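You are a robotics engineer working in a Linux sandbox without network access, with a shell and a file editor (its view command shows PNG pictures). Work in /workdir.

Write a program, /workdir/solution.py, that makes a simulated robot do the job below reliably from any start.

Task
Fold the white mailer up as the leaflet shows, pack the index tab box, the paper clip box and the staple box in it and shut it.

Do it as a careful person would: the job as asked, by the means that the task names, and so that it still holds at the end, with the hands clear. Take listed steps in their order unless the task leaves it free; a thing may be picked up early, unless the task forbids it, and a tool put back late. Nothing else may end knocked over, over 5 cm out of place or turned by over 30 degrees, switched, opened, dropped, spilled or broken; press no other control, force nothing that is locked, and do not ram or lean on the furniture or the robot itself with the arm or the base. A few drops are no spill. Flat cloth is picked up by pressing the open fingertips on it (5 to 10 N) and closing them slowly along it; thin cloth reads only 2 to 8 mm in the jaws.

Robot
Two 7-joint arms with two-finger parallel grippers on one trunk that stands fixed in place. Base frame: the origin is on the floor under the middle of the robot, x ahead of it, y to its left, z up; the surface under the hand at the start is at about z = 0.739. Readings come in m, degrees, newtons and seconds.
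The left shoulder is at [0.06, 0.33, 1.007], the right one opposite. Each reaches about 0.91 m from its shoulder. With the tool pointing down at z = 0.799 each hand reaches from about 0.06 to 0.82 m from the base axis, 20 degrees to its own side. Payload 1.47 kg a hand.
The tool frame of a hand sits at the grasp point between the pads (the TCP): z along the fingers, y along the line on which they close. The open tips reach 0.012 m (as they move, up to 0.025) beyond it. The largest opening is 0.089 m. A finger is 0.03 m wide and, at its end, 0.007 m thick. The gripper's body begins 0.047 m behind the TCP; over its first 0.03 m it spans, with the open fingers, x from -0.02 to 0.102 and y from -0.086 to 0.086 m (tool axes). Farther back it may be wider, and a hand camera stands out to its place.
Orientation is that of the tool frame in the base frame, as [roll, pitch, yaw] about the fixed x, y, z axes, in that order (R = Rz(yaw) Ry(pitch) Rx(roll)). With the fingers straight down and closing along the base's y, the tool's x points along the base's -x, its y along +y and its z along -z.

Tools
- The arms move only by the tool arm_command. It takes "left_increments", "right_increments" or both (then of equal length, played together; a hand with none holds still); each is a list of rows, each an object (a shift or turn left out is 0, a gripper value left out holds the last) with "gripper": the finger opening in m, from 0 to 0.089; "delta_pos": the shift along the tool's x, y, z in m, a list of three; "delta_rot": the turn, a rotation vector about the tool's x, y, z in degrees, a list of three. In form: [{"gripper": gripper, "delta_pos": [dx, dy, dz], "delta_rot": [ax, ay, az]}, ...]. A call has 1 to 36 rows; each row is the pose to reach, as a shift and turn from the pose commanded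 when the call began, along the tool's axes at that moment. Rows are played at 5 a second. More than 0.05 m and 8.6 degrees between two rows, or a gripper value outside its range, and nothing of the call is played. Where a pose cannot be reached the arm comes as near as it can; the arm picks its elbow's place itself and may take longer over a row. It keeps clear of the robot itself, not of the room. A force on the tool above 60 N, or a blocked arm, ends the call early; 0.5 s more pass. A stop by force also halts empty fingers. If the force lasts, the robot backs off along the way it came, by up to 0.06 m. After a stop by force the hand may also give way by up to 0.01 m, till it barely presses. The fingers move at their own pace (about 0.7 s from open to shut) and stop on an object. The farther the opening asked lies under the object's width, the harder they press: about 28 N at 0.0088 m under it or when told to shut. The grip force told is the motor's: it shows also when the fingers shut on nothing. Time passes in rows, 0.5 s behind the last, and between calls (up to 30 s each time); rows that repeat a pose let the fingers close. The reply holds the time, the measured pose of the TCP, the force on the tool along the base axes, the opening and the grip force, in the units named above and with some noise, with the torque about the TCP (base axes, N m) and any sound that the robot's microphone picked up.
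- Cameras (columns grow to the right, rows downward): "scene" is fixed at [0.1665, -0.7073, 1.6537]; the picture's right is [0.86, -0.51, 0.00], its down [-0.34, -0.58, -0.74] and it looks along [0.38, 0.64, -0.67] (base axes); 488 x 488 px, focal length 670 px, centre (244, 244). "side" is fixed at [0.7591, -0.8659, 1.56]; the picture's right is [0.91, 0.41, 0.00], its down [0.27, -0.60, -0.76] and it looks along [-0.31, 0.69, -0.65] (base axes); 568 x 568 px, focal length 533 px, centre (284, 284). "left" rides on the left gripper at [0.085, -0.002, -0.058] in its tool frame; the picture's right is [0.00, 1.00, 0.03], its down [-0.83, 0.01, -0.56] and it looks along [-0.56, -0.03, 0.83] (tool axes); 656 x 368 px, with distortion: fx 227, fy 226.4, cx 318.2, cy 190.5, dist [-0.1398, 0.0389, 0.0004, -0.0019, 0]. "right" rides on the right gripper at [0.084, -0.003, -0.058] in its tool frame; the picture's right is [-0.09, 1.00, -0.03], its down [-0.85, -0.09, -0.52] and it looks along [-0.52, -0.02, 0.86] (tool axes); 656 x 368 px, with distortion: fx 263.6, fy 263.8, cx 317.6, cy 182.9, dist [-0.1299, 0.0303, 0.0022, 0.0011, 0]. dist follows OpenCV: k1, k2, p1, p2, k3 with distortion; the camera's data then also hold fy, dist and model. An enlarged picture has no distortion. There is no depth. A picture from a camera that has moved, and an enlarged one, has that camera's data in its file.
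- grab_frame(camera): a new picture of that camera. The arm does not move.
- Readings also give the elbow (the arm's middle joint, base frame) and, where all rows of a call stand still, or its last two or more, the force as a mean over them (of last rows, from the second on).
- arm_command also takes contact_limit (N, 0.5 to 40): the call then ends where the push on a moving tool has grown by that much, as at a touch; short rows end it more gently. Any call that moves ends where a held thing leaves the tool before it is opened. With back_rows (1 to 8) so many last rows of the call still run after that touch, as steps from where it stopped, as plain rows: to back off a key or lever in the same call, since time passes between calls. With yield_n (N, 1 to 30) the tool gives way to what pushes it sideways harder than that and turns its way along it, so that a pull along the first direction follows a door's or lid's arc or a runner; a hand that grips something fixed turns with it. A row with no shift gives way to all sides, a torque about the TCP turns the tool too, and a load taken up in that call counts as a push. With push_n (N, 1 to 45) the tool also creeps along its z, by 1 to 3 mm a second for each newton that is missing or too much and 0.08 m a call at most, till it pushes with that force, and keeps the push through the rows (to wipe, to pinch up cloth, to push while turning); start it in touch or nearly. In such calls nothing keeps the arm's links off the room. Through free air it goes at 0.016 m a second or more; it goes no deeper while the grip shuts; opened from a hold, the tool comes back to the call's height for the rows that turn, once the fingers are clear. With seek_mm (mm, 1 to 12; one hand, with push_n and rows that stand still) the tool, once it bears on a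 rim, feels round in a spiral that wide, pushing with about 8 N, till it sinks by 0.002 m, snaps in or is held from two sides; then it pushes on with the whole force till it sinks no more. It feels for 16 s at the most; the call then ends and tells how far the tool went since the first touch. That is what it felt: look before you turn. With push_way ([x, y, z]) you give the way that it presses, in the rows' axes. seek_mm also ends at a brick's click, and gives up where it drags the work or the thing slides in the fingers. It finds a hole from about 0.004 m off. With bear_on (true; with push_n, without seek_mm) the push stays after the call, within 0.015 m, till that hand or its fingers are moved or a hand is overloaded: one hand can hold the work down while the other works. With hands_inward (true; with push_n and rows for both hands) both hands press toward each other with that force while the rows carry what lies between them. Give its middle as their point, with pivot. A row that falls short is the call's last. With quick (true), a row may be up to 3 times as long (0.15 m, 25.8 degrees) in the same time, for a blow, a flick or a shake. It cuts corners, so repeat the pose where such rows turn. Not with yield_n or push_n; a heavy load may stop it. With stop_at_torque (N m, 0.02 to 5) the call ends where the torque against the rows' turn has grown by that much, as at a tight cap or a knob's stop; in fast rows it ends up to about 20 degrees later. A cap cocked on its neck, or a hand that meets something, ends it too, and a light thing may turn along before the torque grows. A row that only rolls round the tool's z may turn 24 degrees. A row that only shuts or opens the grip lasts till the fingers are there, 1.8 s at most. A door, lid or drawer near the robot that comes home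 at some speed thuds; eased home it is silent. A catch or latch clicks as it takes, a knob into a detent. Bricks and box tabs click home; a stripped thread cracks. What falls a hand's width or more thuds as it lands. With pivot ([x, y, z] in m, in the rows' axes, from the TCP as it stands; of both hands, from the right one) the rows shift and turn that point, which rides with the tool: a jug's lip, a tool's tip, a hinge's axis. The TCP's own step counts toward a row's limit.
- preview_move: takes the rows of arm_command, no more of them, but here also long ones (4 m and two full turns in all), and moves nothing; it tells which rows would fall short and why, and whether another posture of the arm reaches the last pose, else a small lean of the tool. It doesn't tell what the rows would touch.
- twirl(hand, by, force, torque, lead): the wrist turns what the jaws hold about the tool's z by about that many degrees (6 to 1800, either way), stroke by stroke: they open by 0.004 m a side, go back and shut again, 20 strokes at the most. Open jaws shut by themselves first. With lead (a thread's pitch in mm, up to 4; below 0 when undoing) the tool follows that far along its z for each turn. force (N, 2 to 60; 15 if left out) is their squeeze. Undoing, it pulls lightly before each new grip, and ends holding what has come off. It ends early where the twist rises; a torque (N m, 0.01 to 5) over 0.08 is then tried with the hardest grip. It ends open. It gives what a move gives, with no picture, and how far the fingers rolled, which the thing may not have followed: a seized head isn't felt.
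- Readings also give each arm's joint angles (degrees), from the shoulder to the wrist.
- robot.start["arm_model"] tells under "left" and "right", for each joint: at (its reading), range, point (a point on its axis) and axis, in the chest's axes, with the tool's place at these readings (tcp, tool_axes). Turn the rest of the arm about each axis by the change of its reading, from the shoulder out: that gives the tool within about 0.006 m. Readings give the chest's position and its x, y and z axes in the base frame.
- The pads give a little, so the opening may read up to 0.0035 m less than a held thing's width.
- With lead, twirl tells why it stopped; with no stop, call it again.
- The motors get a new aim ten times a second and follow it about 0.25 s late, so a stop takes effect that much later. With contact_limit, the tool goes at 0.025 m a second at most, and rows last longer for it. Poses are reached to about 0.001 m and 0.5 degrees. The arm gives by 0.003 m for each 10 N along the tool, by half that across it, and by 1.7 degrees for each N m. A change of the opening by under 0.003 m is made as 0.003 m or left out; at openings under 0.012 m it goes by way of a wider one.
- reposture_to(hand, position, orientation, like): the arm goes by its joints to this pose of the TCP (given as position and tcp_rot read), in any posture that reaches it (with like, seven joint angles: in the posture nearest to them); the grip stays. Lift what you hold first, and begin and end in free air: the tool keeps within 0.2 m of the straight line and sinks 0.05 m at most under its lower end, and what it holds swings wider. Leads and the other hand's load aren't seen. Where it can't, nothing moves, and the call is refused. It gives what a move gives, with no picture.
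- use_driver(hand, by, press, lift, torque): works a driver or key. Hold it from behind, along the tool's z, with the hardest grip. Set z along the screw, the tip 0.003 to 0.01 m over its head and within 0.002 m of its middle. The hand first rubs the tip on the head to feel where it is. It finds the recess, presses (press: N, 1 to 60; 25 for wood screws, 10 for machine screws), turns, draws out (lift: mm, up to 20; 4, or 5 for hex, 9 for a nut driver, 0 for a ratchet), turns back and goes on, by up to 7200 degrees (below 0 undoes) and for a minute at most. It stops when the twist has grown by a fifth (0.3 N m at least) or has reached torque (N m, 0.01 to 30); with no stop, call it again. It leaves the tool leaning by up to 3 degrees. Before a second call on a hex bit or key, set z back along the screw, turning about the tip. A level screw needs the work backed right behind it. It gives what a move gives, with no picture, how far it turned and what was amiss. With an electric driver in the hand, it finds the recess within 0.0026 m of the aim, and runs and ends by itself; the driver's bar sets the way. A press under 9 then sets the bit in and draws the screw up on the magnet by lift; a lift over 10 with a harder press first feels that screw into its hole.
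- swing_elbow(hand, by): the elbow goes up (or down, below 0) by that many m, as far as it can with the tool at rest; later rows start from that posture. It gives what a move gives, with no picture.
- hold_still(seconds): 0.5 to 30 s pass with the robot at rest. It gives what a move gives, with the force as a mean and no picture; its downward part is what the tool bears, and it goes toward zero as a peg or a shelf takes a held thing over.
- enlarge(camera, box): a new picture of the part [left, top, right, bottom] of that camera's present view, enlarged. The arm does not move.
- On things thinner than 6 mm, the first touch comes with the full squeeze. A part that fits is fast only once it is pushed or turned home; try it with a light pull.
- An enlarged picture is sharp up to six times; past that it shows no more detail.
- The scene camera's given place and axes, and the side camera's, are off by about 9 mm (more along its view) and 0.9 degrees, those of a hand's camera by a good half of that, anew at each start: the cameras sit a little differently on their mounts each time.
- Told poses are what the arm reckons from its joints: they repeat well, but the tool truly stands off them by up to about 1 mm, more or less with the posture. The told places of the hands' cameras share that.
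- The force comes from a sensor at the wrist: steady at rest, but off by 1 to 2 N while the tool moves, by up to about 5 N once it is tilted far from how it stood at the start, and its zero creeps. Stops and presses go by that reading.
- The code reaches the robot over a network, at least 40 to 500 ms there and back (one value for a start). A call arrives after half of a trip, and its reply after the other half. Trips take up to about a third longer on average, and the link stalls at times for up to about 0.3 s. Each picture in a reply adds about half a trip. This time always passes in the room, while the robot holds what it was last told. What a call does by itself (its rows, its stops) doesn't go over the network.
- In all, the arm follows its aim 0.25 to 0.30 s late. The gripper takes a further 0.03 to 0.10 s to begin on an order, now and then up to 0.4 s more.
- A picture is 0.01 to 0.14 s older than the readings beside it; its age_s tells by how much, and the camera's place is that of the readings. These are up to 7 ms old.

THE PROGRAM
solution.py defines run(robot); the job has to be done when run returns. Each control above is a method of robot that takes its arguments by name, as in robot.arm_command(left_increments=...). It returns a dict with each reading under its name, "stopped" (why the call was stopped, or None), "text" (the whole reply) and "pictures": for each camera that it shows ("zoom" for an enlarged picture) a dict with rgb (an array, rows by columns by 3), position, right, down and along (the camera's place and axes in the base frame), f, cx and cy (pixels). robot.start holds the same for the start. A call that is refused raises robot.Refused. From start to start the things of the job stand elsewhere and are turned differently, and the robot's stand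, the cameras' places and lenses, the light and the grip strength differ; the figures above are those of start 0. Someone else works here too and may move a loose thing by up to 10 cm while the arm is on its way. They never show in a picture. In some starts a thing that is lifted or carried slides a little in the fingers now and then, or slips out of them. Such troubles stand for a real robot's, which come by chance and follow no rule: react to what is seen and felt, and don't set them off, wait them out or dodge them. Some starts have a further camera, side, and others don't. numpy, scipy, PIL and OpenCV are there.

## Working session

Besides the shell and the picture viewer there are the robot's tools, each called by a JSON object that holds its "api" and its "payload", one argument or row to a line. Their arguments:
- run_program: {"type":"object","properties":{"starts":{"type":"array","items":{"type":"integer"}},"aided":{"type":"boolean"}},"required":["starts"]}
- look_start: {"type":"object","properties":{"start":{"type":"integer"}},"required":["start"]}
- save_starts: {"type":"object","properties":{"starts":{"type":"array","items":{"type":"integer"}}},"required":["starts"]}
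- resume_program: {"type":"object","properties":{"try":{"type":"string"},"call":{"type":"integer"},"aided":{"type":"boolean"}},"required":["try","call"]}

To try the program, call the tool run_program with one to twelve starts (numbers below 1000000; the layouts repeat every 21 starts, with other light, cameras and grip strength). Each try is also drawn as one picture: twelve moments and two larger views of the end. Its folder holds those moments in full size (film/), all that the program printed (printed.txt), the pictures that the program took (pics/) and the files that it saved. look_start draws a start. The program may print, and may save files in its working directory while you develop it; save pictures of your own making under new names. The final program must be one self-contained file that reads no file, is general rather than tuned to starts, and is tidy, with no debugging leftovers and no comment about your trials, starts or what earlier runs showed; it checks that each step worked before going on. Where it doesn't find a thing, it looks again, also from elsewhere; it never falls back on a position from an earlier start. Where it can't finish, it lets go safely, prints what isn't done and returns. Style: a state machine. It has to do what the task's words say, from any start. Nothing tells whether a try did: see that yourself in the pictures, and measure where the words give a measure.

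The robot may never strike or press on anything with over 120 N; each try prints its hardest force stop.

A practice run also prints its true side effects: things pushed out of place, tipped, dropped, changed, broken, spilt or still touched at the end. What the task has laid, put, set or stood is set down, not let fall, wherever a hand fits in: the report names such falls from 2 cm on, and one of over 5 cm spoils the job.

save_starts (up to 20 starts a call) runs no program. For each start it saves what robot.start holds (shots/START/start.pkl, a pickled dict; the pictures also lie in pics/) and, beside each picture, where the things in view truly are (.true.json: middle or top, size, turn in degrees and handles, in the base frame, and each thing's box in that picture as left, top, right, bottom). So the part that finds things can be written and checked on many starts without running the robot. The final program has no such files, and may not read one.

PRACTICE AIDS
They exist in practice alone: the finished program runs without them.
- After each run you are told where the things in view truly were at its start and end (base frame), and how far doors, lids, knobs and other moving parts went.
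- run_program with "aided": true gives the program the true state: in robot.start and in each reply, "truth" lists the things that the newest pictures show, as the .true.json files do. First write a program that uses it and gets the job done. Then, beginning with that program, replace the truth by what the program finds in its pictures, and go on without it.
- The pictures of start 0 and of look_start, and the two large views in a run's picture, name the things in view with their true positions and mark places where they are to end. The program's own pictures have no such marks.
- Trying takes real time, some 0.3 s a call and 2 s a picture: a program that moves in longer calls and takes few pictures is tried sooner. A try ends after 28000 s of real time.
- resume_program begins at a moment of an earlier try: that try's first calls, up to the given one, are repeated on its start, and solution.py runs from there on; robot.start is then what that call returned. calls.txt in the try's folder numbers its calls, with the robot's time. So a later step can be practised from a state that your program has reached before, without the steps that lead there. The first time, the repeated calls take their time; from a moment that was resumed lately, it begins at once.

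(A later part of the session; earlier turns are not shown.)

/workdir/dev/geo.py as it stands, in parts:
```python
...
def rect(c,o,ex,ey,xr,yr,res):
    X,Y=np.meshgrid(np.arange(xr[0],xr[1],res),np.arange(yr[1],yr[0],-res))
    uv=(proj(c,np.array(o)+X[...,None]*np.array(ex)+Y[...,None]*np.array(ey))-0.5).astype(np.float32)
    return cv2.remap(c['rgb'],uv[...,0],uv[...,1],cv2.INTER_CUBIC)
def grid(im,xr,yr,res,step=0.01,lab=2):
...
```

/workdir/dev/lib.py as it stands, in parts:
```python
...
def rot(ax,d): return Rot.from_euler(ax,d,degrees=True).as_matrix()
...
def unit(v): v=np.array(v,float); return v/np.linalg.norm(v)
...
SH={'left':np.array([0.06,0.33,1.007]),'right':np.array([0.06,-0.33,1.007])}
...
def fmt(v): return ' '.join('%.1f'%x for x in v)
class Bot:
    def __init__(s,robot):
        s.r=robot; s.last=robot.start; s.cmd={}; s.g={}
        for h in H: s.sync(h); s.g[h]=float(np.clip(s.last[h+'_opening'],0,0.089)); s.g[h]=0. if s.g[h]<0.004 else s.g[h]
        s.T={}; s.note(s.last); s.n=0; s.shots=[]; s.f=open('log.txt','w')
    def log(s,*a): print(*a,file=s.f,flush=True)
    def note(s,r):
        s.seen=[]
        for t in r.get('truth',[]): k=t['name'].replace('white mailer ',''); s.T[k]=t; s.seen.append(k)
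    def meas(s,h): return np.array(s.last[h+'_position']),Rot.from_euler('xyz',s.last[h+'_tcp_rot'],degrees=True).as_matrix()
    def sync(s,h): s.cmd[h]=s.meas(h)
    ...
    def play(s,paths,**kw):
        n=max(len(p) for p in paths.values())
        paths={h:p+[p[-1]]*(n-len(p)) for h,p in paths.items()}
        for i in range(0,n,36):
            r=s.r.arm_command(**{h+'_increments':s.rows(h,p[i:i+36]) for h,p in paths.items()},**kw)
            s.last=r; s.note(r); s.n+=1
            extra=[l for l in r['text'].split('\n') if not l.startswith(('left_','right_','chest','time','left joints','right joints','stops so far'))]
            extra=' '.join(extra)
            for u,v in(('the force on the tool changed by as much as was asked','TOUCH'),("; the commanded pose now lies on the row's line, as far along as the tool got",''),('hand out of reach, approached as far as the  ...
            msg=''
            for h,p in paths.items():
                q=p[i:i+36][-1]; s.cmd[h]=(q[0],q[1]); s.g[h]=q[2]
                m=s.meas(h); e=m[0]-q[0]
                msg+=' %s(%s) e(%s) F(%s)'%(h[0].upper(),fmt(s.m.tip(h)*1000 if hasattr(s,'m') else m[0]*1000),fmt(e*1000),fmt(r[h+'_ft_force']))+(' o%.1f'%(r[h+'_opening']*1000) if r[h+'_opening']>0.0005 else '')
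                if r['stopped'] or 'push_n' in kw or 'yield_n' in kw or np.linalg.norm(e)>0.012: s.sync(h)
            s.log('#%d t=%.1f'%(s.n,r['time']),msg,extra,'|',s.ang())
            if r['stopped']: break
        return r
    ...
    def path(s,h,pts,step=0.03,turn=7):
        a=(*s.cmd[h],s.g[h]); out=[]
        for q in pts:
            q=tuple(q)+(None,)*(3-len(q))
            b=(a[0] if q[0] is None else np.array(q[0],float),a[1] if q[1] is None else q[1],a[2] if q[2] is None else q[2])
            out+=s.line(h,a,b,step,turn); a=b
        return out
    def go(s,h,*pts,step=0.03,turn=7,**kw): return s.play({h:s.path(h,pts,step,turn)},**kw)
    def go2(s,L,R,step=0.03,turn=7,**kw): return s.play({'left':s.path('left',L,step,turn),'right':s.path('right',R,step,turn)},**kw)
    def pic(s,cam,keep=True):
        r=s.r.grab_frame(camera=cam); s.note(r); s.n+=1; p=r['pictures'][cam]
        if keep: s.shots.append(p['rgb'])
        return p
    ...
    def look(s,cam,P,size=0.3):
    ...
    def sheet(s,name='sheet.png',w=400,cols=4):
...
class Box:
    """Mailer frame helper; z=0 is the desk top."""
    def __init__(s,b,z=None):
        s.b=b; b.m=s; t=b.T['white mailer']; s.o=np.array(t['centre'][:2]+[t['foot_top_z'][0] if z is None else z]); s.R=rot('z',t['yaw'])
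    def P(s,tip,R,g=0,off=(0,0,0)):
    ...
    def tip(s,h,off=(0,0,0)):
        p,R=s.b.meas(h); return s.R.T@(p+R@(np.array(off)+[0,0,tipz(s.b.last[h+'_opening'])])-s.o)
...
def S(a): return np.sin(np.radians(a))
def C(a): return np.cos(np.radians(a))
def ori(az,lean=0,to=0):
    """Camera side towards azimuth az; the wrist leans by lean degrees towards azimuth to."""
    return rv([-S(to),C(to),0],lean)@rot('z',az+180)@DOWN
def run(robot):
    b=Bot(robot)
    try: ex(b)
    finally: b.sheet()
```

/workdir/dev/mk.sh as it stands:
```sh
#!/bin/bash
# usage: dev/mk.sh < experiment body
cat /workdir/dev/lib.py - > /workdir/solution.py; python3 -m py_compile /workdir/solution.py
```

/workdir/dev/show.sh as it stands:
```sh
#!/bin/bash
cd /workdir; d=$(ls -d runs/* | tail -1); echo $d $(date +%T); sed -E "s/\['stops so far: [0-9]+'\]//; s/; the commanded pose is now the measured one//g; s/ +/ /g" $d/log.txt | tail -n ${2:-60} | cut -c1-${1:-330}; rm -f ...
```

```bash
cd /workdir
python3 - <<'EOF'
s=open('dev/lib.py').read()
s=s.replace("m=s.meas(h); e=m[0]-q[0]\n","m=s.meas(h); e=m[0]-q[0]; s.rec.append(dict(h=h,cmd=q,meas=m,F=r[h+'_ft_force'],M=r[h+'_wrist_torque'],q=r[h+'_joint angles'],kw=kw,n=s.n,stopped=r['stopped']))\n")
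s=s.replace("s.shots=[];","s.shots=[]; s.rec=[];")
s=s.replace("finally: b.sheet()","finally: b.sheet(); pickle.dump(b.rec,open('rec.pkl','wb'))")
s+='''def hold(b,m,h,xy,R,g=0,N=25):
    b.go(h,m.P([*xy,0.025],R,g)); b.go(h,m.P([*xy,-0.01],R,g),contact_limit=3)
    p=b.cmd[h][0]; out=unit([*(p-SH[h])[:2],0])
    for i in range(5):
        F=b.F(h); d=np.array([F[0],F[1],F[2]-N])
        if np.linalg.norm(d)<3: break
        p=p+d*0.00033+out*d[2]*0.00015+np.array([0,0,d@out*0.00012]); b.go(h,(p,))
'''
open('dev/lib.py','w').write(s)
EOF
dev/mk.sh <<'EOF'
def ex(b):
    b.pic('scene',False)
    m=Box(b,0.7362)
    hold(b,m,'left',(-0.04,0),ori(90,35,180),N=35)
    g=0.07; L=0.065; y0=-0.054
    RR=ori(180,4,-90); off=(0,-g/2*np.sign(RR[1,1]),0)
    P=lambda y,z: m.P([0.05,y,z],RR,g,off)
    b.go('right',P(-0.125,0.04),P(-0.125,0.02),P(-0.123,0.006),P(-0.123,0.002),P(-0.123,0.0))
    for y in (-0.114,-0.111,-0.108,-0.106):
        b.go('right',P(y,0))
        if b.F('right')[0]<-11: break
    L=y0-y
    for a in (3,6,9,12,16,20,25,35,45):
        b.go('right',P(y0-L*C(a),L*S(a)))
    b.look('scene',m.o,0.3)
    if b.T['front wall']['now']<15: return
    b.go('right',P(-0.135,0.05))
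    for top in (60,90,120,140):
        Q=lambda a,d=0:P(y0-0.057*C(a)-d,0.057*S(a))
        b.go('right',P(-0.13,0.003),P(-0.118,0.003),*[Q(a) for a in np.arange(10,top+1,10)])
        b.go('right',*[Q(a,0.005) for a in np.arange(top,29,-15)],P(-0.13,0.003))
    b.look('scene',m.o,0.3)
    b.r.hold_still(seconds=5)
    b.look('scene',m.o,0.3)
EOF
```

```text
(no output)
```

{"api": "resume_program", "payload": {
  "try": "006_start12",
  "call": 1,
  "aided": true
}}

```text
start 12: the program ran to its end; ended at 59 s after 35 calls; force stops 1, the hardest at 72 N; side effects: starter box is still touched; starter box front is still touched; starter box left front ear is still touched; picture: runs/011_start12/film.png
truly, at the start (base frame, m): white mailer middle [0.513, 0.039, 0.737], turned -90.0 degrees; index tab box middle [0.878, -0.277, 0.743], turned -166.0 degrees; white mailer inside top [0.517, 0.039, 0.739], turned -90.0 degrees; paper clip box middle [0.651, -0.209, 0.744], turned 108.0 degrees; staple box middle [0.388, 0.296, 0.744], turned -135.0 degrees; white mailer left front ear middle [0.428, 0.153, 0.737], turned to -0.0 degrees (shut 90.0, open 0.0); white mailer left outer wall middle [0.513, 0.165, 0.737], turned to -0.0 degrees (shut 90.0, open 0.0); white mailer left wall top middle [0.513, 0.201, 0.737], turned to 0.0 degrees (shut 90.0, open 0.0); white mailer front wall middle [0.427, 0.039, 0.737], turned to 0.0 degrees (shut 90.0, open 0.0); white mailer left inner wall middle [0.513, 0.236, 0.737], turned to 0.0 degrees (shut 90.0, open 0.0); white mailer right inner wall middle [0.513, -0.158, 0.737], turned to 0.0 degrees (shut 90.0, open 0.0); white mailer left back ear middle [0.598, 0.152, 0.737], turned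 to 0.0 degrees (shut 90.0, open 0.0); white mailer right wall top middle [0.513, -0.123, 0.737], turned to 0.0 degrees (shut 90.0, open 0.0); white mailer back wall middle [0.599, 0.039, 0.737], turned to -0.0 degrees (shut 90.0, open 0.0); white mailer right front ear middle [0.428, -0.075, 0.737], turned to -0.0 degrees (shut 90.0, open 0.0); white mailer right outer wall middle [0.513, -0.087, 0.737], turned to -0.0 degrees (shut 90.0, open 0.0)
truly, at the end (base frame, m): white mailer middle [0.515, 0.039, 0.737], turned -89.0 degrees; index tab box middle [0.878, -0.277, 0.743], turned -166.0 degrees; white mailer inside top [0.519, 0.039, 0.739], turned -89.0 degrees; paper clip box middle [0.651, -0.209, 0.744], turned 108.0 degrees; staple box middle [0.388, 0.296, 0.744], turned -135.0 degrees; white mailer front wall middle [0.478, 0.038, 0.765], turned to 122.4 degrees (shut 90.0, open 0.0); white mailer left front ear middle [0.472, 0.152, 0.765], turned to -7.3 degrees (shut 90.0, open 0.0); white mailer left outer wall middle [0.512, 0.165, 0.737], turned to 0.0 degrees (shut 90.0, open 0.0); white mailer right front ear middle [0.48, -0.076, 0.764], turned to 0.0 degrees (shut 90.0, open 0.0); white mailer left back ear middle [0.597, 0.155, 0.737], turned to 0.0 degrees (shut 90.0, open 0.0); white mailer back wall middle [0.602, 0.041, 0.737], turned to 0.0 degrees (shut 90.0, open 0.0); white mailer left wall top middle [0.511, 0.201, 0.737], turned to -0.0 degrees (shut 90.0, open 0.0); white mailer right outer wall middle [0.518, -0.087, 0.737], turned to 0.1 degrees (shut 90.0, open 0.0); white mailer left inner wall middle [0.51, 0.236, 0.737], turned to -0.0 degrees (shut 90.0, open 0.0); white mailer right wall top middle [0.519, -0.123, 0.737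], turned to -0.0 degrees (shut 90.0, open 0.0); white mailer left lid wing middle [0.684, 0.149, 0.737], turned to 0.0 degrees (shut 90.0, open 0.0)
truly, parts that move: white mailer left front ear turns from 90 (shut) to 0 (open) degrees: -0 at the start, -14.3 to -0 on the way, -7.3 at the end; white mailer left outer wall turns from 90 (shut) to 0 (open) degrees: -0 at the start, -0 to -0 on the way, 0 at the end; white mailer left wall top turns from 90 (shut) to 0 (open) degrees: 0 at the start, 0 to 0 on the way, -0 at the end; white mailer front wall turns from 90 (shut) to 0 (open) degrees: 0 at the start, 0 to 125.8 on the way, 122.4 at the end; white mailer left inner wall turns from 90 (shut) to 0 (open) degrees: 0 at the start, 0 to 0 on the way, -0 at the end; white mailer right inner wall turns from 90 (shut) to 0 (open) degrees: 0 at the start, 0 to 0 on the way, -0 at the end; white mailer left back ear turns from 90 (shut) to 0 (open) degrees: 0 at the start, 0 to 0 on the way, 0 at the end; white mailer right wall top turns from 90 (shut) to 0 (open) degrees: 0 at the start, 0 to 0 on the way, -0 at the end
```

```bash
/workdir/dev/show.sh 300
```

```text
runs/011_start12 16:03:43
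#2 t=8.8 L(-39.8 0.2 24.8) e(0.2 -0.2 -0.1) F(0.8 0.2 0.8) | 
#3 t=10.7 L(-40.3 -0.5 5.6) e(-0.5 0.3 15.6) F(-0.2 0.7 2.5) stopped in row 2 (left hand): TOUCH | 
#4 t=11.6 L(-39.9 -0.5 4.3) e(4.1 -2.7 9.4) F(0.7 -1.2 16.5) | 
#5 t=12.4 L(-39.8 -0.5 4.3) e(6.2 -3.6 15.2) F(-1.2 -0.2 26.3) | 
#6 t=13.3 L(-40.1 -0.5 4.3) e(7.4 -3.6 18.1) F(-1.5 -2.7 55.5) | 
#7 t=14.3 L(-40.8 0.1 5.4) e(5.7 -0.6 12.4) F(-1.7 0.8 4.9) stopped in row 1 (left hand): the force on the tool passed its limit at 72 N (the readings are from after the stop) | 
#8 t=15.2 L(-40.9 0.2 4.1) e(9.9 -2.6 21.1) F(-2.1 2.7 41.0) o0.8 | 
#9 t=17.3 R(50.1 -88.9 2.7) e(-0.7 -0.1 0.3) F(0.5 0.0 0.5) o70.1 | 
#10 t=18.2 R(50.0 -83.1 2.8) e(-3.8 0.0 0.1) F(-5.8 -0.8 2.2) o71.2 | 
#11 t=19.1 R(49.9 -82.6 2.7) e(-6.2 0.2 -0.3) F(-9.8 -2.0 3.5) o72.0 | 
#12 t=20.5 R(50.1 -82.0 2.5) e(-8.5 0.0 -0.7) F(-13.5 -1.5 3.9) o72.8 | 
#13 t=21.4 R(50.3 -81.7 2.7) e(-8.4 -0.2 -3.1) F(-13.2 -1.7 0.4) o72.3 | 
#14 t=22.3 R(50.4 -81.1 6.2) e(-8.0 -0.3 -2.5) F(-11.6 -0.6 -0.4) o72.3 | fw=3
#15 t=23.1 R(50.3 -80.9 7.9) e(-8.2 -0.2 -3.6) F(-12.0 -2.4 -0.5) o72.3 | fw=5
#16 t=24.2 R(50.5 -80.5 10.4) e(-8.3 -0.4 -3.8) F(-12.3 -1.1 -0.7) o72.3 | fw=7
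#17 t=25.1 R(50.6 -79.7 14.3) e(-8.4 -0.5 -3.6) F(-12.0 -1.2 -1.3) o72.3 | fw=10
#18 t=26.0 R(50.8 -78.4 18.4) e(-8.3 -0.7 -3.1) F(-12.4 -1.4 -0.8) o72.3 | fw=14
#19 t=26.9 R(50.6 -77.0 22.7) e(-8.6 -0.5 -3.1) F(-12.7 -2.0 -0.2) o72.3 | fw=18
#20 t=27.8 R(50.6 -73.0 31.4) e(-9.3 -0.5 -2.8) F(-13.6 -2.5 2.4) o72.8 | fw=27
#21 t=28.7 R(50.6 -66.0 41.4) e(-8.2 -0.5 -0.2) F(-14.9 -3.4 6.5) o73.6 | fw=37
 pic 0 fw=37
#24 t=30.4 R(50.5 -100.4 52.8) e(-0.3 -0.5 0.3) F(0.3 -0.4 0.1) o70.1 | fw=14
#25 t=32.9 R(50.4 -50.5 50.4) e(-2.9 -0.3 -1.5) F(-2.5 0.1 -2.1) o70.4 | fw=60
#26 t=34.5 R(50.6 -95.6 5.8) e(-0.5 -0.6 0.3) F(0.7 -0.1 0.1) o70.1 | fw=27
#27 t=37.4 R(50.1 -20.6 60.6) e(-1.4 -0.1 1.0) F(-3.5 -0.5 -0.1) o70.7 | fw=88
#28 t=39.5 R(50.6 -95.2 6.2) e(-0.1 -0.6 0.7) F(1.6 0.0 0.2) o70.4 | fw=40
#29 t=43.1 R(49.8 8.0 53.5) e(-1.3 0.2 1.5) F(-2.4 0.5 2.2) o70.7 | fw=117
#30 t=45.6 R(50.5 -95.1 6.9) e(-0.1 -0.5 1.3) F(2.2 -0.2 1.6) o70.7 | fw=46
#31 t=49.8 R(48.9 19.2 48.3) e(-4.8 1.0 8.0) F(-15.2 -3.8 18.1) o74.4 | fw=126 lfe=-14
#32 t=52.5 R(50.6 -95.7 6.0) e(-0.6 -0.6 0.5) F(0.0 0.0 0.2) o70.1 | fw=123 lfe=-8
 pic 1 fw=123 lfe=-8
 pic 2 fw=122 lfe=-7
```

```bash
cd /workdir
cat > dev/arm.py <<'EOF'
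import numpy as np, pickle
from scipy.spatial.transform import Rotation as Rot
AM=pickle.load(open('/workdir/shots/12/start.pkl','rb'))['arm_model']
def rodr(a,t):
    K=np.array([[0,-a[2],a[1]],[a[2],0,-a[0]],[-a[1],a[0],0]]); return np.eye(3)+np.sin(t)*K+(1-np.cos(t))*K@K
def fk(h,q):
    M=AM[h]; R=np.eye(3); t=np.array([0,0,1.007]); P=[];A=[]
    for p,a,q0,qq in zip(M['point'],M['axis'],M['at'],q):
        p=np.array(p);a=np.array(a)/np.linalg.norm(a); P.append(R@p+t);A.append(R@a)
        r=rodr(a,np.radians(qq-q0)); t=t+R@(p-r@p); R=R@r
    p=R@np.array(M['tcp'])+t; Rt=R@np.array(M['tool_axes']).T
    P=np.array(P);A=np.array(A)
    return p,Rt,np.vstack([np.cross(A,p-P).T,A.T]),P
EOF
python3 - <<'EOF'
import sys; sys.path.insert(0,'dev')
from arm import *
np.set_printoptions(precision=2,suppress=True,linewidth=200)
rec=pickle.load(open('runs/011_start12/rec.pkl','rb'))
X=[];Y=[]
for r in rec:
    if r['stopped']: continue
    p,R,J,_=fk(r['h'],r['q']); e=np.r_[(r['meas'][0]-r['cmd'][0])*1000,Rot.from_matrix(r['meas'][1]@r['cmd'][1].T).as_rotvec(degrees=True)]
    if r['n'] in(4,5,6,8,10,12,17,21,31): print(r['n'],(p-r['meas'][0])*1000,e,np.array(r['F']),np.array(r['M']),np.round(r['q']))
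    W=np.r_[r['F'],r['M']]; tau=J.T@W; z=R[:,2]; F=W[:3]
    cols=[np.r_[J[:3,i]*1000,J[3:,i]*57.3]*tau[i] for i in range(7)]+[np.r_[z*(z@F),0,0,0],np.r_[F-z*(z@F),0,0,0],np.r_[0,0,0,W[3:]]]
    if r['n'] not in(6,8): X.append(np.array(cols).T);Y.append(e)
X=np.vstack(X);Y=np.concatenate(Y)
from scipy.optimize import nnls
c,res=nnls(X,Y); print(1/(c[:7]+1e-9),c[7:],res/np.sqrt(len(Y)))
EOF
```

```text
4 [ 0.43  0.7  -0.42] [ 4.09 -2.69  9.39 -0.6  -1.   -0.1 ] [ 0.7 -1.2 16.5] [-0.07  0.03  0.03] [ 24.  26.  -6. 124.  70.  38. -41.]
5 [ 0.11 -0.17 -0.53] [ 6.21 -3.58 15.25 -0.8  -1.2  -0.11] [-1.2 -0.2 26.3] [0.01 0.07 0.04] [ 24.  26.  -6. 124.  70.  38. -42.]
6 [ 0.57  0.48 -0.67] [ 7.37 -3.62 18.14 -0.7  -1.3  -0.12] [-1.5 -2.7 55.5] [-0.11  0.12  0.09] [ 24.  26.  -5. 125.  72.  38. -44.]
8 [ 0.64 -0.23 -0.06] [ 9.9  -2.56 21.14 -0.7  -1.6  -0.04] [-2.1  2.7 41. ] [ 0.03  0.13 -0.04] [ 22.  26.  -4. 126.  75.  37. -48.]
10 [ 0.54  0.34 -0.3 ] [-3.83  0.    0.08 -0.    0.5   0.2 ] [-5.8 -0.8  2.2] [-0.04  0.13 -0.03] [ 85.  31. -43. 125.  35.  33. -73.]
12 [ 1.1  -0.27 -0.27] [-8.53  0.   -0.72 -0.2   1.1   0.2 ] [-13.5  -1.5   3.9] [-0.06  0.37 -0.02] [ 84.  32. -42. 124.  34.  34. -73.]
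17 [ 0.78  0.39 -0.11] [-8.42 -0.5  -3.6  -0.3   0.9   0.4 ] [-12.   -1.2  -1.3] [-0.01  0.23  0.07] [ 85.  30. -44. 124.  32.  35. -72.]
21 [ 0.51 -0.4  -0.83] [-8.25 -0.5  -0.2  -0.31  1.4   0.6 ] [-14.9  -3.4   6.5] [-0.07  0.51  0.19] [ 85.  28. -46. 122.  29.  40. -71.]
31 [ 0.64  0.59 -0.6 ] [-4.79  1.    8.05  0.29  1.7   0.6 ] [-15.2  -3.8  18.1] [0.   0.96 0.25] [ 71.  38. -42. 104.  32.  48. -77.]
[2.83e+03 1.60e+03 7.17e+02 7.88e+02 1.00e+09 1.50e+03 1.00e+09] [0.31 0.28 1.67] 0.40932953686328644
```

View /tmp/m.png

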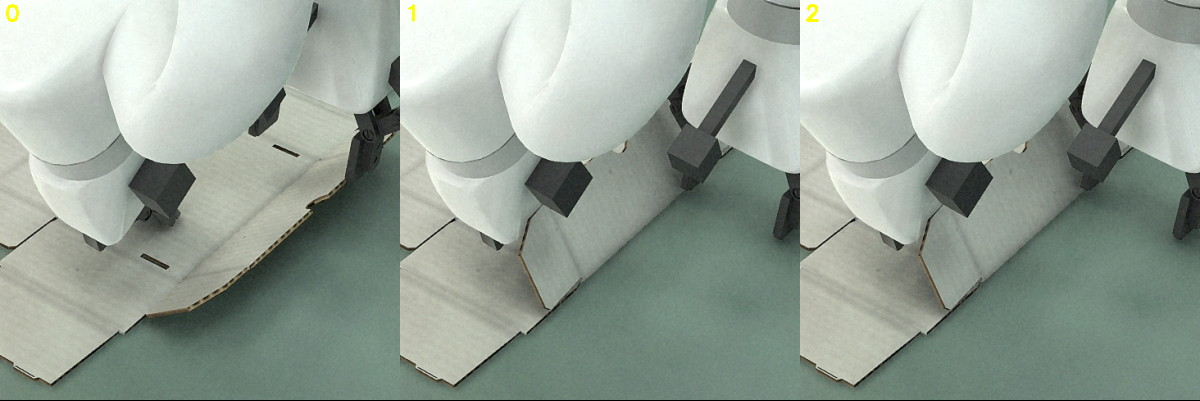

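```bash
cd /workdir
python3 - <<'EOF'
s=open('dev/lib.py').read()
s=s[:s.index('def hold(')]+'''import sys; sys.path.insert(0,'/workdir/dev')
from arm import fk
KJ=np.array([1800,1500,900,900,1000,900,800.])
def give(b,h,F):
    """Command offset that makes the hand exert F (base axes)."""
    J=fk(h,b.last[h+'_joint angles'])[2][:3]
    return (J/KJ)@J.T@F+0.00026*np.array(F)
def hold(b,m,h,xy,R,g=0,N=20):
    b.go(h,m.P([*xy,0.025],R,g)); b.go(h,m.P([*xy,-0.01],R,g),contact_limit=3)
    p=b.cmd[h][0]; b.go(h,(p+give(b,h,[0,0,-N])-[0,0,0.001],),step=0.005)
'''
open('dev/lib.py','w').write(s)
EOF
dev/mk.sh <<'EOF'
def ex(b):
    b.pic('scene',False)
    m=Box(b,0.7362)
    g=0.07; y0=-0.054
    RR=ori(180,4,-90); off=(0,-g/2*np.sign(RR[1,1]),0)
    P=lambda y,z: m.P([0.06,y,z],RR,g,off)
    b.go('left',(b.cmd['left'][0]+[0.01,0,0.05],)); b.sync('left')
    hold(b,m,'left',(-0.05,0.03),ori(90,35,180),N=20)
    b.go('right',P(-0.13,0.003),P(-0.118,0.003),*[P(y0-0.057*C(a),0.057*S(a)) for a in range(10,61,10)])
    b.go('right',P(-0.11,0.05),P(-0.11,0.08),m.P([0.06,-0.14,0.08],RR,0))
    RR=ori(180,30,-90)
    Q=lambda a,r=0.056:m.P([0.06,y0-r*C(a)-0.005*S(a),0.002+r*S(a)-0.005*C(a)],RR)
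    last=b.T['front wall']['now']
    for top in (90,90,110,125,140,155):
        b.go('right',Q(last-10,0.075),*[Q(a) for a in np.linspace(last-10,top,8)])
        b.go('right',*[Q(a) for a in np.linspace(top,top-65,5)],Q(top-65,0.08))
        last=b.T['front wall']['now']
        if top in(125,155):
            b.r.hold_still(seconds=4)
            b.look('scene',m.o,0.3)
EOF
```

```text
(no output)
```

{"api": "resume_program", "payload": {
  "try": "011_start12",
  "call": 25,
  "aided": true
}}

```text
start 12: the program ran to its end; ended at 78 s after 24 calls; force stops 1, the hardest at 72 N; side effects: starter box is still touched; picture: runs/012_start12/film.png
truly, at the start (base frame, m): white mailer middle [0.513, 0.039, 0.737], turned -90.0 degrees; index tab box middle [0.878, -0.277, 0.743], turned -166.0 degrees; white mailer inside top [0.517, 0.039, 0.739], turned -90.0 degrees; paper clip box middle [0.651, -0.209, 0.744], turned 108.0 degrees; staple box middle [0.388, 0.296, 0.744], turned -135.0 degrees; white mailer left front ear middle [0.428, 0.153, 0.737], turned to -0.0 degrees (shut 90.0, open 0.0); white mailer left outer wall middle [0.513, 0.165, 0.737], turned to -0.0 degrees (shut 90.0, open 0.0); white mailer left wall top middle [0.513, 0.201, 0.737], turned to 0.0 degrees (shut 90.0, open 0.0); white mailer front wall middle [0.427, 0.039, 0.737], turned to 0.0 degrees (shut 90.0, open 0.0); white mailer left inner wall middle [0.513, 0.236, 0.737], turned to 0.0 degrees (shut 90.0, open 0.0); white mailer right inner wall middle [0.513, -0.158, 0.737], turned to 0.0 degrees (shut 90.0, open 0.0); white mailer left back ear middle [0.598, 0.152, 0.737], turned to 0.0 degrees (shut 90.0, open 0.0); white mailer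 right wall top middle [0.513, -0.123, 0.737], turned to 0.0 degrees (shut 90.0, open 0.0); white mailer back wall middle [0.599, 0.039, 0.737], turned to -0.0 degrees (shut 90.0, open 0.0); white mailer right front ear middle [0.428, -0.075, 0.737], turned to -0.0 degrees (shut 90.0, open 0.0); white mailer right outer wall middle [0.513, -0.087, 0.737], turned to -0.0 degrees (shut 90.0, open 0.0)
truly, at the end (base frame, m): white mailer middle [0.517, 0.037, 0.737], turned -88.0 degrees; index tab box middle [0.878, -0.277, 0.743], turned -166.0 degrees; white mailer inside top [0.521, 0.038, 0.739], turned -88.0 degrees; paper clip box middle [0.651, -0.209, 0.744], turned 108.0 degrees; staple box middle [0.388, 0.296, 0.744], turned -135.0 degrees; white mailer left outer wall middle [0.512, 0.163, 0.737], turned to 0.0 degrees (shut 90.0, open 0.0); white mailer left back ear middle [0.597, 0.155, 0.737], turned to 0.0 degrees (shut 90.0, open 0.0); white mailer front wall middle [0.454, 0.035, 0.768], turned to 74.4 degrees (shut 90.0, open 0.0); white mailer back wall middle [0.604, 0.041, 0.737], turned to -0.0 degrees (shut 90.0, open 0.0); white mailer right front ear middle [0.457, -0.079, 0.767], turned to -6.3 degrees (shut 90.0, open 0.0); white mailer left wall top middle [0.51, 0.199, 0.737], turned to 0.0 degrees (shut 90.0, open 0.0); white mailer left front ear middle [0.447, 0.148, 0.767], turned to -6.3 degrees (shut 90.0, open 0.0); white mailer left inner wall middle [0.509, 0.234, 0.737], turned to -0.0 degrees (shut 90.0, open 0.0); white mailer right outer wall middle [0.522, -0.089, 0.737], turned to 0.0 degrees (shut 90.0, open 0.0); white mailer left lid wing middle [0.684, 0.15, 0.737], turned to 0.0 degrees (shut 90.0, open 0.0); white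 mailer lid middle [0.688, 0.044, 0.737], turned to 0.1 degrees (shut 90.0, open 0.0)
truly, parts that move: white mailer left front ear turns from 90 (shut) to 0 (open) degrees: -0 at the start, -13.9 to -0 on the way, -6.3 at the end; white mailer left outer wall turns from 90 (shut) to 0 (open) degrees: -0 at the start, -0 to 0.2 on the way, 0 at the end; white mailer left wall top turns from 90 (shut) to 0 (open) degrees: 0 at the start, 0 to 0 on the way, 0 at the end; white mailer front wall turns from 90 (shut) to 0 (open) degrees: 0 at the start, 0 to 142.9 on the way, 74.4 at the end; white mailer left inner wall turns from 90 (shut) to 0 (open) degrees: 0 at the start, 0 to 0 on the way, -0 at the end; white mailer right inner wall turns from 90 (shut) to 0 (open) degrees: 0 at the start, 0 to 0 on the way, -0 at the end; white mailer left back ear turns from 90 (shut) to 0 (open) degrees: 0 at the start, 0 to 0 on the way, 0 at the end; white mailer right wall top turns from 90 (shut) to 0 (open) degrees: 0 at the start, 0 to 0 on the way, -0 at the end
```

```bash
/workdir/dev/show.sh 300
```

```text
runs/012_start12 16:06:54
#2 t=31.7 L(-42.4 1.1 30.5) e(-9.1 0.9 -23.9) F(0.3 0.0 1.4) | fw=14
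#3 t=32.8 L(-50.1 30.1 25.5) e(0.1 0.1 0.6) F(-0.1 -0.1 1.5) | fw=14
#4 t=34.6 L(-50.5 29.7 6.0) e(-0.3 0.5 16.1) F(0.4 0.1 2.2) stopped in row 2 (left hand): TOUCH | fw=14
#5 t=35.9 L(-51.9 29.7 3.6) e(4.6 -0.6 10.1) F(-1.4 1.6 19.6) | fw=14
#6 t=38.3 R(60.7 -50.1 49.6) e(-2.4 -0.7 -2.3) F(-3.2 -0.2 -1.8) o70.4 | fw=59
#7 t=40.1 R(60.3 -140.2 79.2) e(-0.2 -0.2 -0.8) F(0.1 0.0 -0.1) | fw=26
#8 t=43.2 R(60.2 -60.2 57.3) e(-1.1 -0.2 -0.7) F(-2.9 -0.8 -1.3) | fw=86
#9 t=45.3 R(60.9 -129.2 30.0) e(-0.5 -0.9 -1.3) F(0.5 0.1 -0.4) | fw=32
#10 t=47.8 R(60.2 -59.5 56.7) e(-0.4 -0.2 -1.3) F(-2.7 -0.2 -0.7) | fw=86
#11 t=49.6 R(61.0 -129.5 30.8) e(-0.8 -1.1 -0.5) F(-0.3 0.3 -0.6) | fw=34
#12 t=52.1 R(60.0 -41.1 56.0) e(-1.5 -0.0 -0.3) F(-2.4 0.6 0.4) | fw=104
#13 t=54.0 R(61.0 -114.6 54.3) e(-0.5 -1.0 -0.7) F(0.1 -0.2 -0.5) | fw=51
#14 t=56.5 R(60.2 -27.3 50.2) e(-1.3 -0.2 -0.5) F(-1.9 1.3 1.0) | fw=119
#15 t=58.4 R(61.3 -98.6 67.6) e(-0.2 -1.3 -1.2) F(0.3 0.1 -0.6) | fw=60
 pic 0 fw=60
#18 t=66.1 R(59.7 -15.2 41.9) e(-0.8 0.3 0.1) F(-2.1 0.7 0.4) | fw=133
#19 t=68.1 R(61.1 -79.9 76.7) e(-0.3 -1.1 -1.3) F(0.2 0.3 -0.1) | fw=68
#20 t=70.6 R(59.6 -8.1 34.2) e(-2.8 0.3 4.0) F(-8.7 -1.8 12.2) | fw=143 lfe=-14 rfe=-14
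#21 t=72.5 R(60.3 -60.0 80.8) e(-0.9 -0.4 -1.2) F(0.6 0.3 -0.5) | fw=75 lfe=-6 rfe=-6
 pic 1 fw=74 lfe=-6 rfe=-6
```

```bash
cd /workdir
python3 - <<'EOF'
import sys; sys.path.insert(0,'dev')
from geo import *; import pickle,json
ims=[]
xr=(-0.85,0.85);yr=(0.05,1.15);res=0.0036
for s in range(20):
    d=pickle.load(open(f'shots/{s}/start.pkl','rb')); z=json.load(open(f'shots/{s}/pics/000_scene.true.json'))['things'][0]['foot_top_z'][0]
    o=[]
    for c in('left','right'):
        a=rect(d['pictures'][c],[0,0,z],[0,-1,0],[1,0,0],xr,yr,res); o.append((255*np.clip(a/np.percentile(a,99.5),0,1)**0.7).astype('uint8'))
    k=int((-(d['left_position'][1]+d['right_position'][1])/2-xr[0])/res)
    a=np.hstack([o[0][:,:k],o[1][:,k:]]); a=grid(a,xr,yr,res,0.1,2); cv2.putText(a,str(s),(220,40),0,0.8,(255,255,0),2); ims.append(a)
cv2.imwrite('/tmp/m.png',np.vstack([np.hstack(ims[i:i+4]) for i in range(0,20,4)])[:,:,::-1])
EOF
```

```text
(no output)
```

View /tmp/m.png

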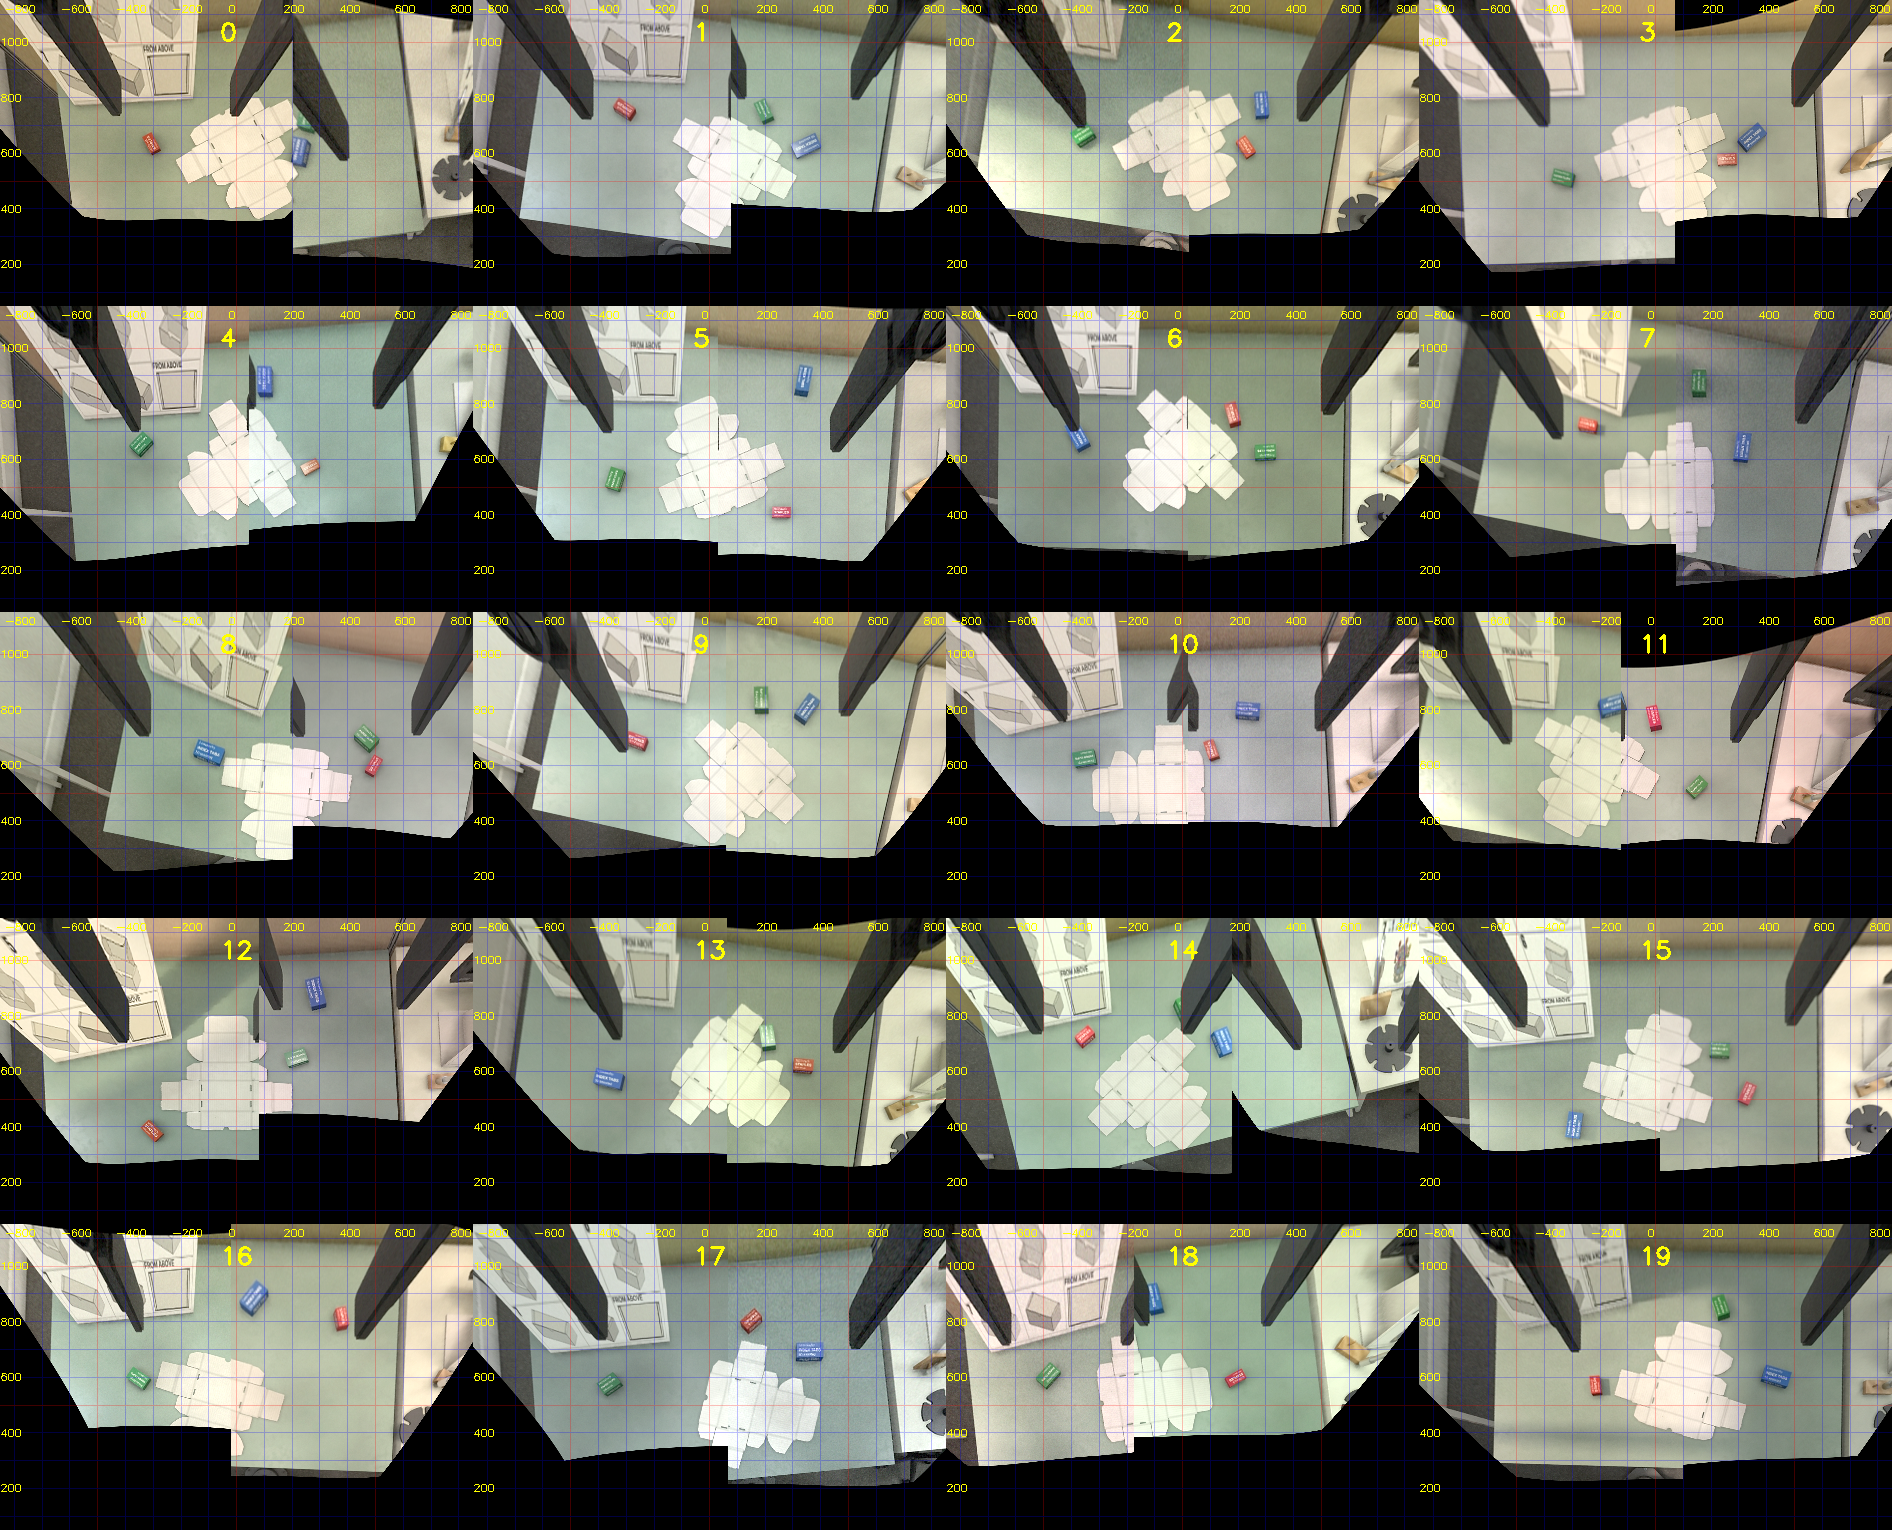

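```bash
cd /workdir
cat > dev/steps.py <<'EOF'
HAND={1:'left',-1:'right'}
def mir(s,R): return R if s>0 else np.diag([-1,1,1.])@R@np.diag([1,-1,1.])
def ik(h,p,R):
    sg=1 if h=='right' else -1
    d=p-0.25*R[:,2]-SH[h]; a=np.degrees(np.arctan2(d[1],d[0])); best=None
    for q7 in(0,120,-120):
        q=np.array([sg*a,15,0,110,0,60,q7],float)
        for i in range(80):
            p1,R1,J,_=fk(h,q); e=np.r_[p-p1,Rot.from_matrix(R@R1.T).as_rotvec()]
            J=J.copy(); J[:,2]=0
            dq=J.T@np.linalg.solve(J@J.T+1e-4*np.eye(6),e); q+=np.degrees(dq)*min(1,0.3/max(abs(dq).max(),1e-9))
            if np.linalg.norm(e)<1e-4: break
        q[6]=(q[6]+180)%360-180
        c=np.linalg.norm(e)*1e4+abs(q[4])
        if best is None or c<best[0]: best=(c,q)
    return best[1]
def jump(b,h,pose):
    q=ik(h,pose[0],pose[1])
    r=b.r.reposture_to(hand=h,position=[float(v) for v in pose[0]],orientation=Rot.from_matrix(pose[1]).as_euler('xyz',degrees=True).tolist(),like=q.tolist())
    b.last=r; b.note(r); b.n+=1; b.cmd[h]=(pose[0],pose[1]); b.log('#%d t=%.1f jump'%(b.n,r['time']),h,fmt((b.meas(h)[0]-pose[0])*1000),np.round(r[h+'_joint angles']),r['stopped'] or '')
def press(b,m,h,xy,R,N=30,g=0):
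    b.go(h,m.P([*xy,0.03],R,g),m.P([*xy,0.014],R,g),m.P([*xy,0.008],R,g))
    w=b.cmd[h][1].T@unit(give(b,h,[0,0,-1]))
    b.go(h,m.P([*xy,-0.01],R,g),contact_limit=3)
    b.play({h:[(*b.cmd[h],g)]*6},push_n=N,push_way=w.tolist(),bear_on=True)
def release(b,h,up=0.04):
    p=b.cmd[h][0]+give(b,h,b.F(h))
    b.go(h,(p,),(p+[0,0,up],)); b.sync(h)
def drag(b,m,h,goal=(0.53,0,90),N=8):
    c=np.array([0,0.0,0.003]); g=0.089
    R=ori(-90)
    b.go(h,m.P(c+[0,0,0.1],R,g),m.P(c+[0,0,0.01],R,g)); b.go(h,m.P(c-[0,0,0.01],R,g),contact_limit=3,step=0.004)
    b.log('z',m.tip(h)[2]-0.003)
    m.o=np.array([goal[0],goal[1],m.o[2]]); m.R=rot('z',goal[2]); p=m.P(c,R,g); p[0][2]=b.cmd[h][0][2]
    b.play({h:[(*b.cmd[h],g)]*3+b.path(h,[p],0.012,4)},push_n=N)
    release(b,h,0.1); b.log(b.T['white mailer'])
def edge_pose(m,R,d,g):
    """Poses of the outer finger's pad edge; d points from the hinge to the free edge."""
    off=(0,g/2*np.sign(R[:,1]@d),0)
    return lambda p: m.P(p,R,g,off)
UP=np.array([0,0,1.])
def pry(b,m,h,hinge,d,L,az,N=12,top=42,g=0.06):
    hinge=np.array([*hinge,0.]); d=np.array([*d,0.]); to=np.degrees(np.arctan2(d[1],d[0]))
    P=edge_pose(m,ori(az,5,to),d,g)
    b.go(h,P(hinge+d*(L+0.006)+UP*0.04),P(hinge+d*(L+0.006)+UP*0.01),P(hinge+d*(L+0.006)+UP*0.002),P(hinge+d*(L+0.005)))
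    def Q(a,n):
        r=d*C(a)+UP*S(a); t=UP*C(a)-d*S(a); F=m.R@(-r*n+t*min(3,a*0.25)); p=P(hinge+r*(L-0.00017*n))
        return (p[0]+give(b,h,F),p[1],g)
    b.play({h:[Q(0,0),Q(0,N/3),Q(0,N*2/3),Q(0,N)]})
    b.play({h:[Q(a,N) for a in(2,5,9,14,20,27,34,top)]})
    b.go(h,Q(top-4,N/2),Q(top-14,N/4),P(hinge+(L+0.01)*(d*C(20)+UP*S(20))))
def back_wall(b,m,top=130):
    RH=ori(-45-90,42,-45)
    b.go2([m.P([0.09,-0.035,0.1],RH)],[m.P([-0.1,0.24,0.12],ori(180),0.06)])
    press(b,m,'left',(0.07,-0.03),RH)
    pry(b,m,'right',(-0.01,0.2233),(0,1),0.0595,180,N=11)
    b.look('scene',m.o+m.R@[0,0.1,0.05],0.5)
    g=0.06; d=np.array([0,1,0.]); pts=[]
    P=lambda lean,y,z: edge_pose(m,ori(180,lean,90),d,g)([-0.01,y,z])
    b.go('right',P(30,0.29,0.006),P(30,0.274,0.005),step=0.01)
    for a in range(4,top+1,7):
        r=np.interp(a,[0,40,130],[0.219,0.208,0.203]); pts.append(P(np.interp(a,[0,60,130],[30,20,20]),0.054+r*C(a),0.002+r*S(a)))
    b.go('right',*pts[:5]); b.go('right',*pts[5:12]); b.go('right',*pts[12:])
    b.look('scene',m.o+m.R@[0,0.05,0.05],0.5)
    b.go('right',*pts[:7:-1],P(20,0.054+0.26*C(55),0.26*S(55)),m.P([-0.2,0.15,0.27],ori(180),g),step=0.04)
def front_wall(b,m,top=138):
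    release(b,'left')
    RH=ori(-90,42,0); x=-0.055; g=0.06
    b.go2([m.P([0.02,0.015,0.04],RH)],[m.P([-0.2,0,0.2],ori(180),g),m.P([x,-0.1,0.08],ori(180),g)])
    press(b,m,'left',(0.02,0.02),RH)
    pry(b,m,'right',(x,-0.054),(0,-1),0.065,180)
    d=np.array([0,-1,0.]); g=0.04
    P=lambda lean,y,z: edge_pose(m,ori(180,lean,-90),d,g)([x,y,z])
    pts=[P(10,-0.054-r*C(a),0.002+r*S(a)) for a in np.linspace(5,top,13) for r in [np.interp(a,[0,70],[0.059,0.055])]]
    b.go('right',P(10,-0.127,0.004),P(10,-0.117,0.003),*pts)
    b.look('scene',m.o+m.R@[0,0.0,0.05],0.4)
    b.go('right',*pts[:4:-1],P(10,-0.1,0.075),m.P([-0.15,-0.1,0.15],ori(180),0))
    b.look('scene',m.o+m.R@[0,0.0,0.05],0.4); b.look('side',m.o+m.R@[0,0.0,0.05],0.4)
EOF
sed -i 's|cat /workdir/dev/lib.py -|cat /workdir/dev/lib.py /workdir/dev/steps.py -|' dev/mk.sh
dev/mk.sh <<'EOF'
def ex(b):
    m=Box(b)
    jump(b,'right',(np.array([0.45,-0.3,1.0]),ori(0)))
    jump(b,'left',(np.array([0.5,0.15,0.95]),ori(0)))
    drag(b,m,'left')
    m=Box(b)
    back_wall(b,m); front_wall(b,m)
EOF
```

```text
(no output)
```

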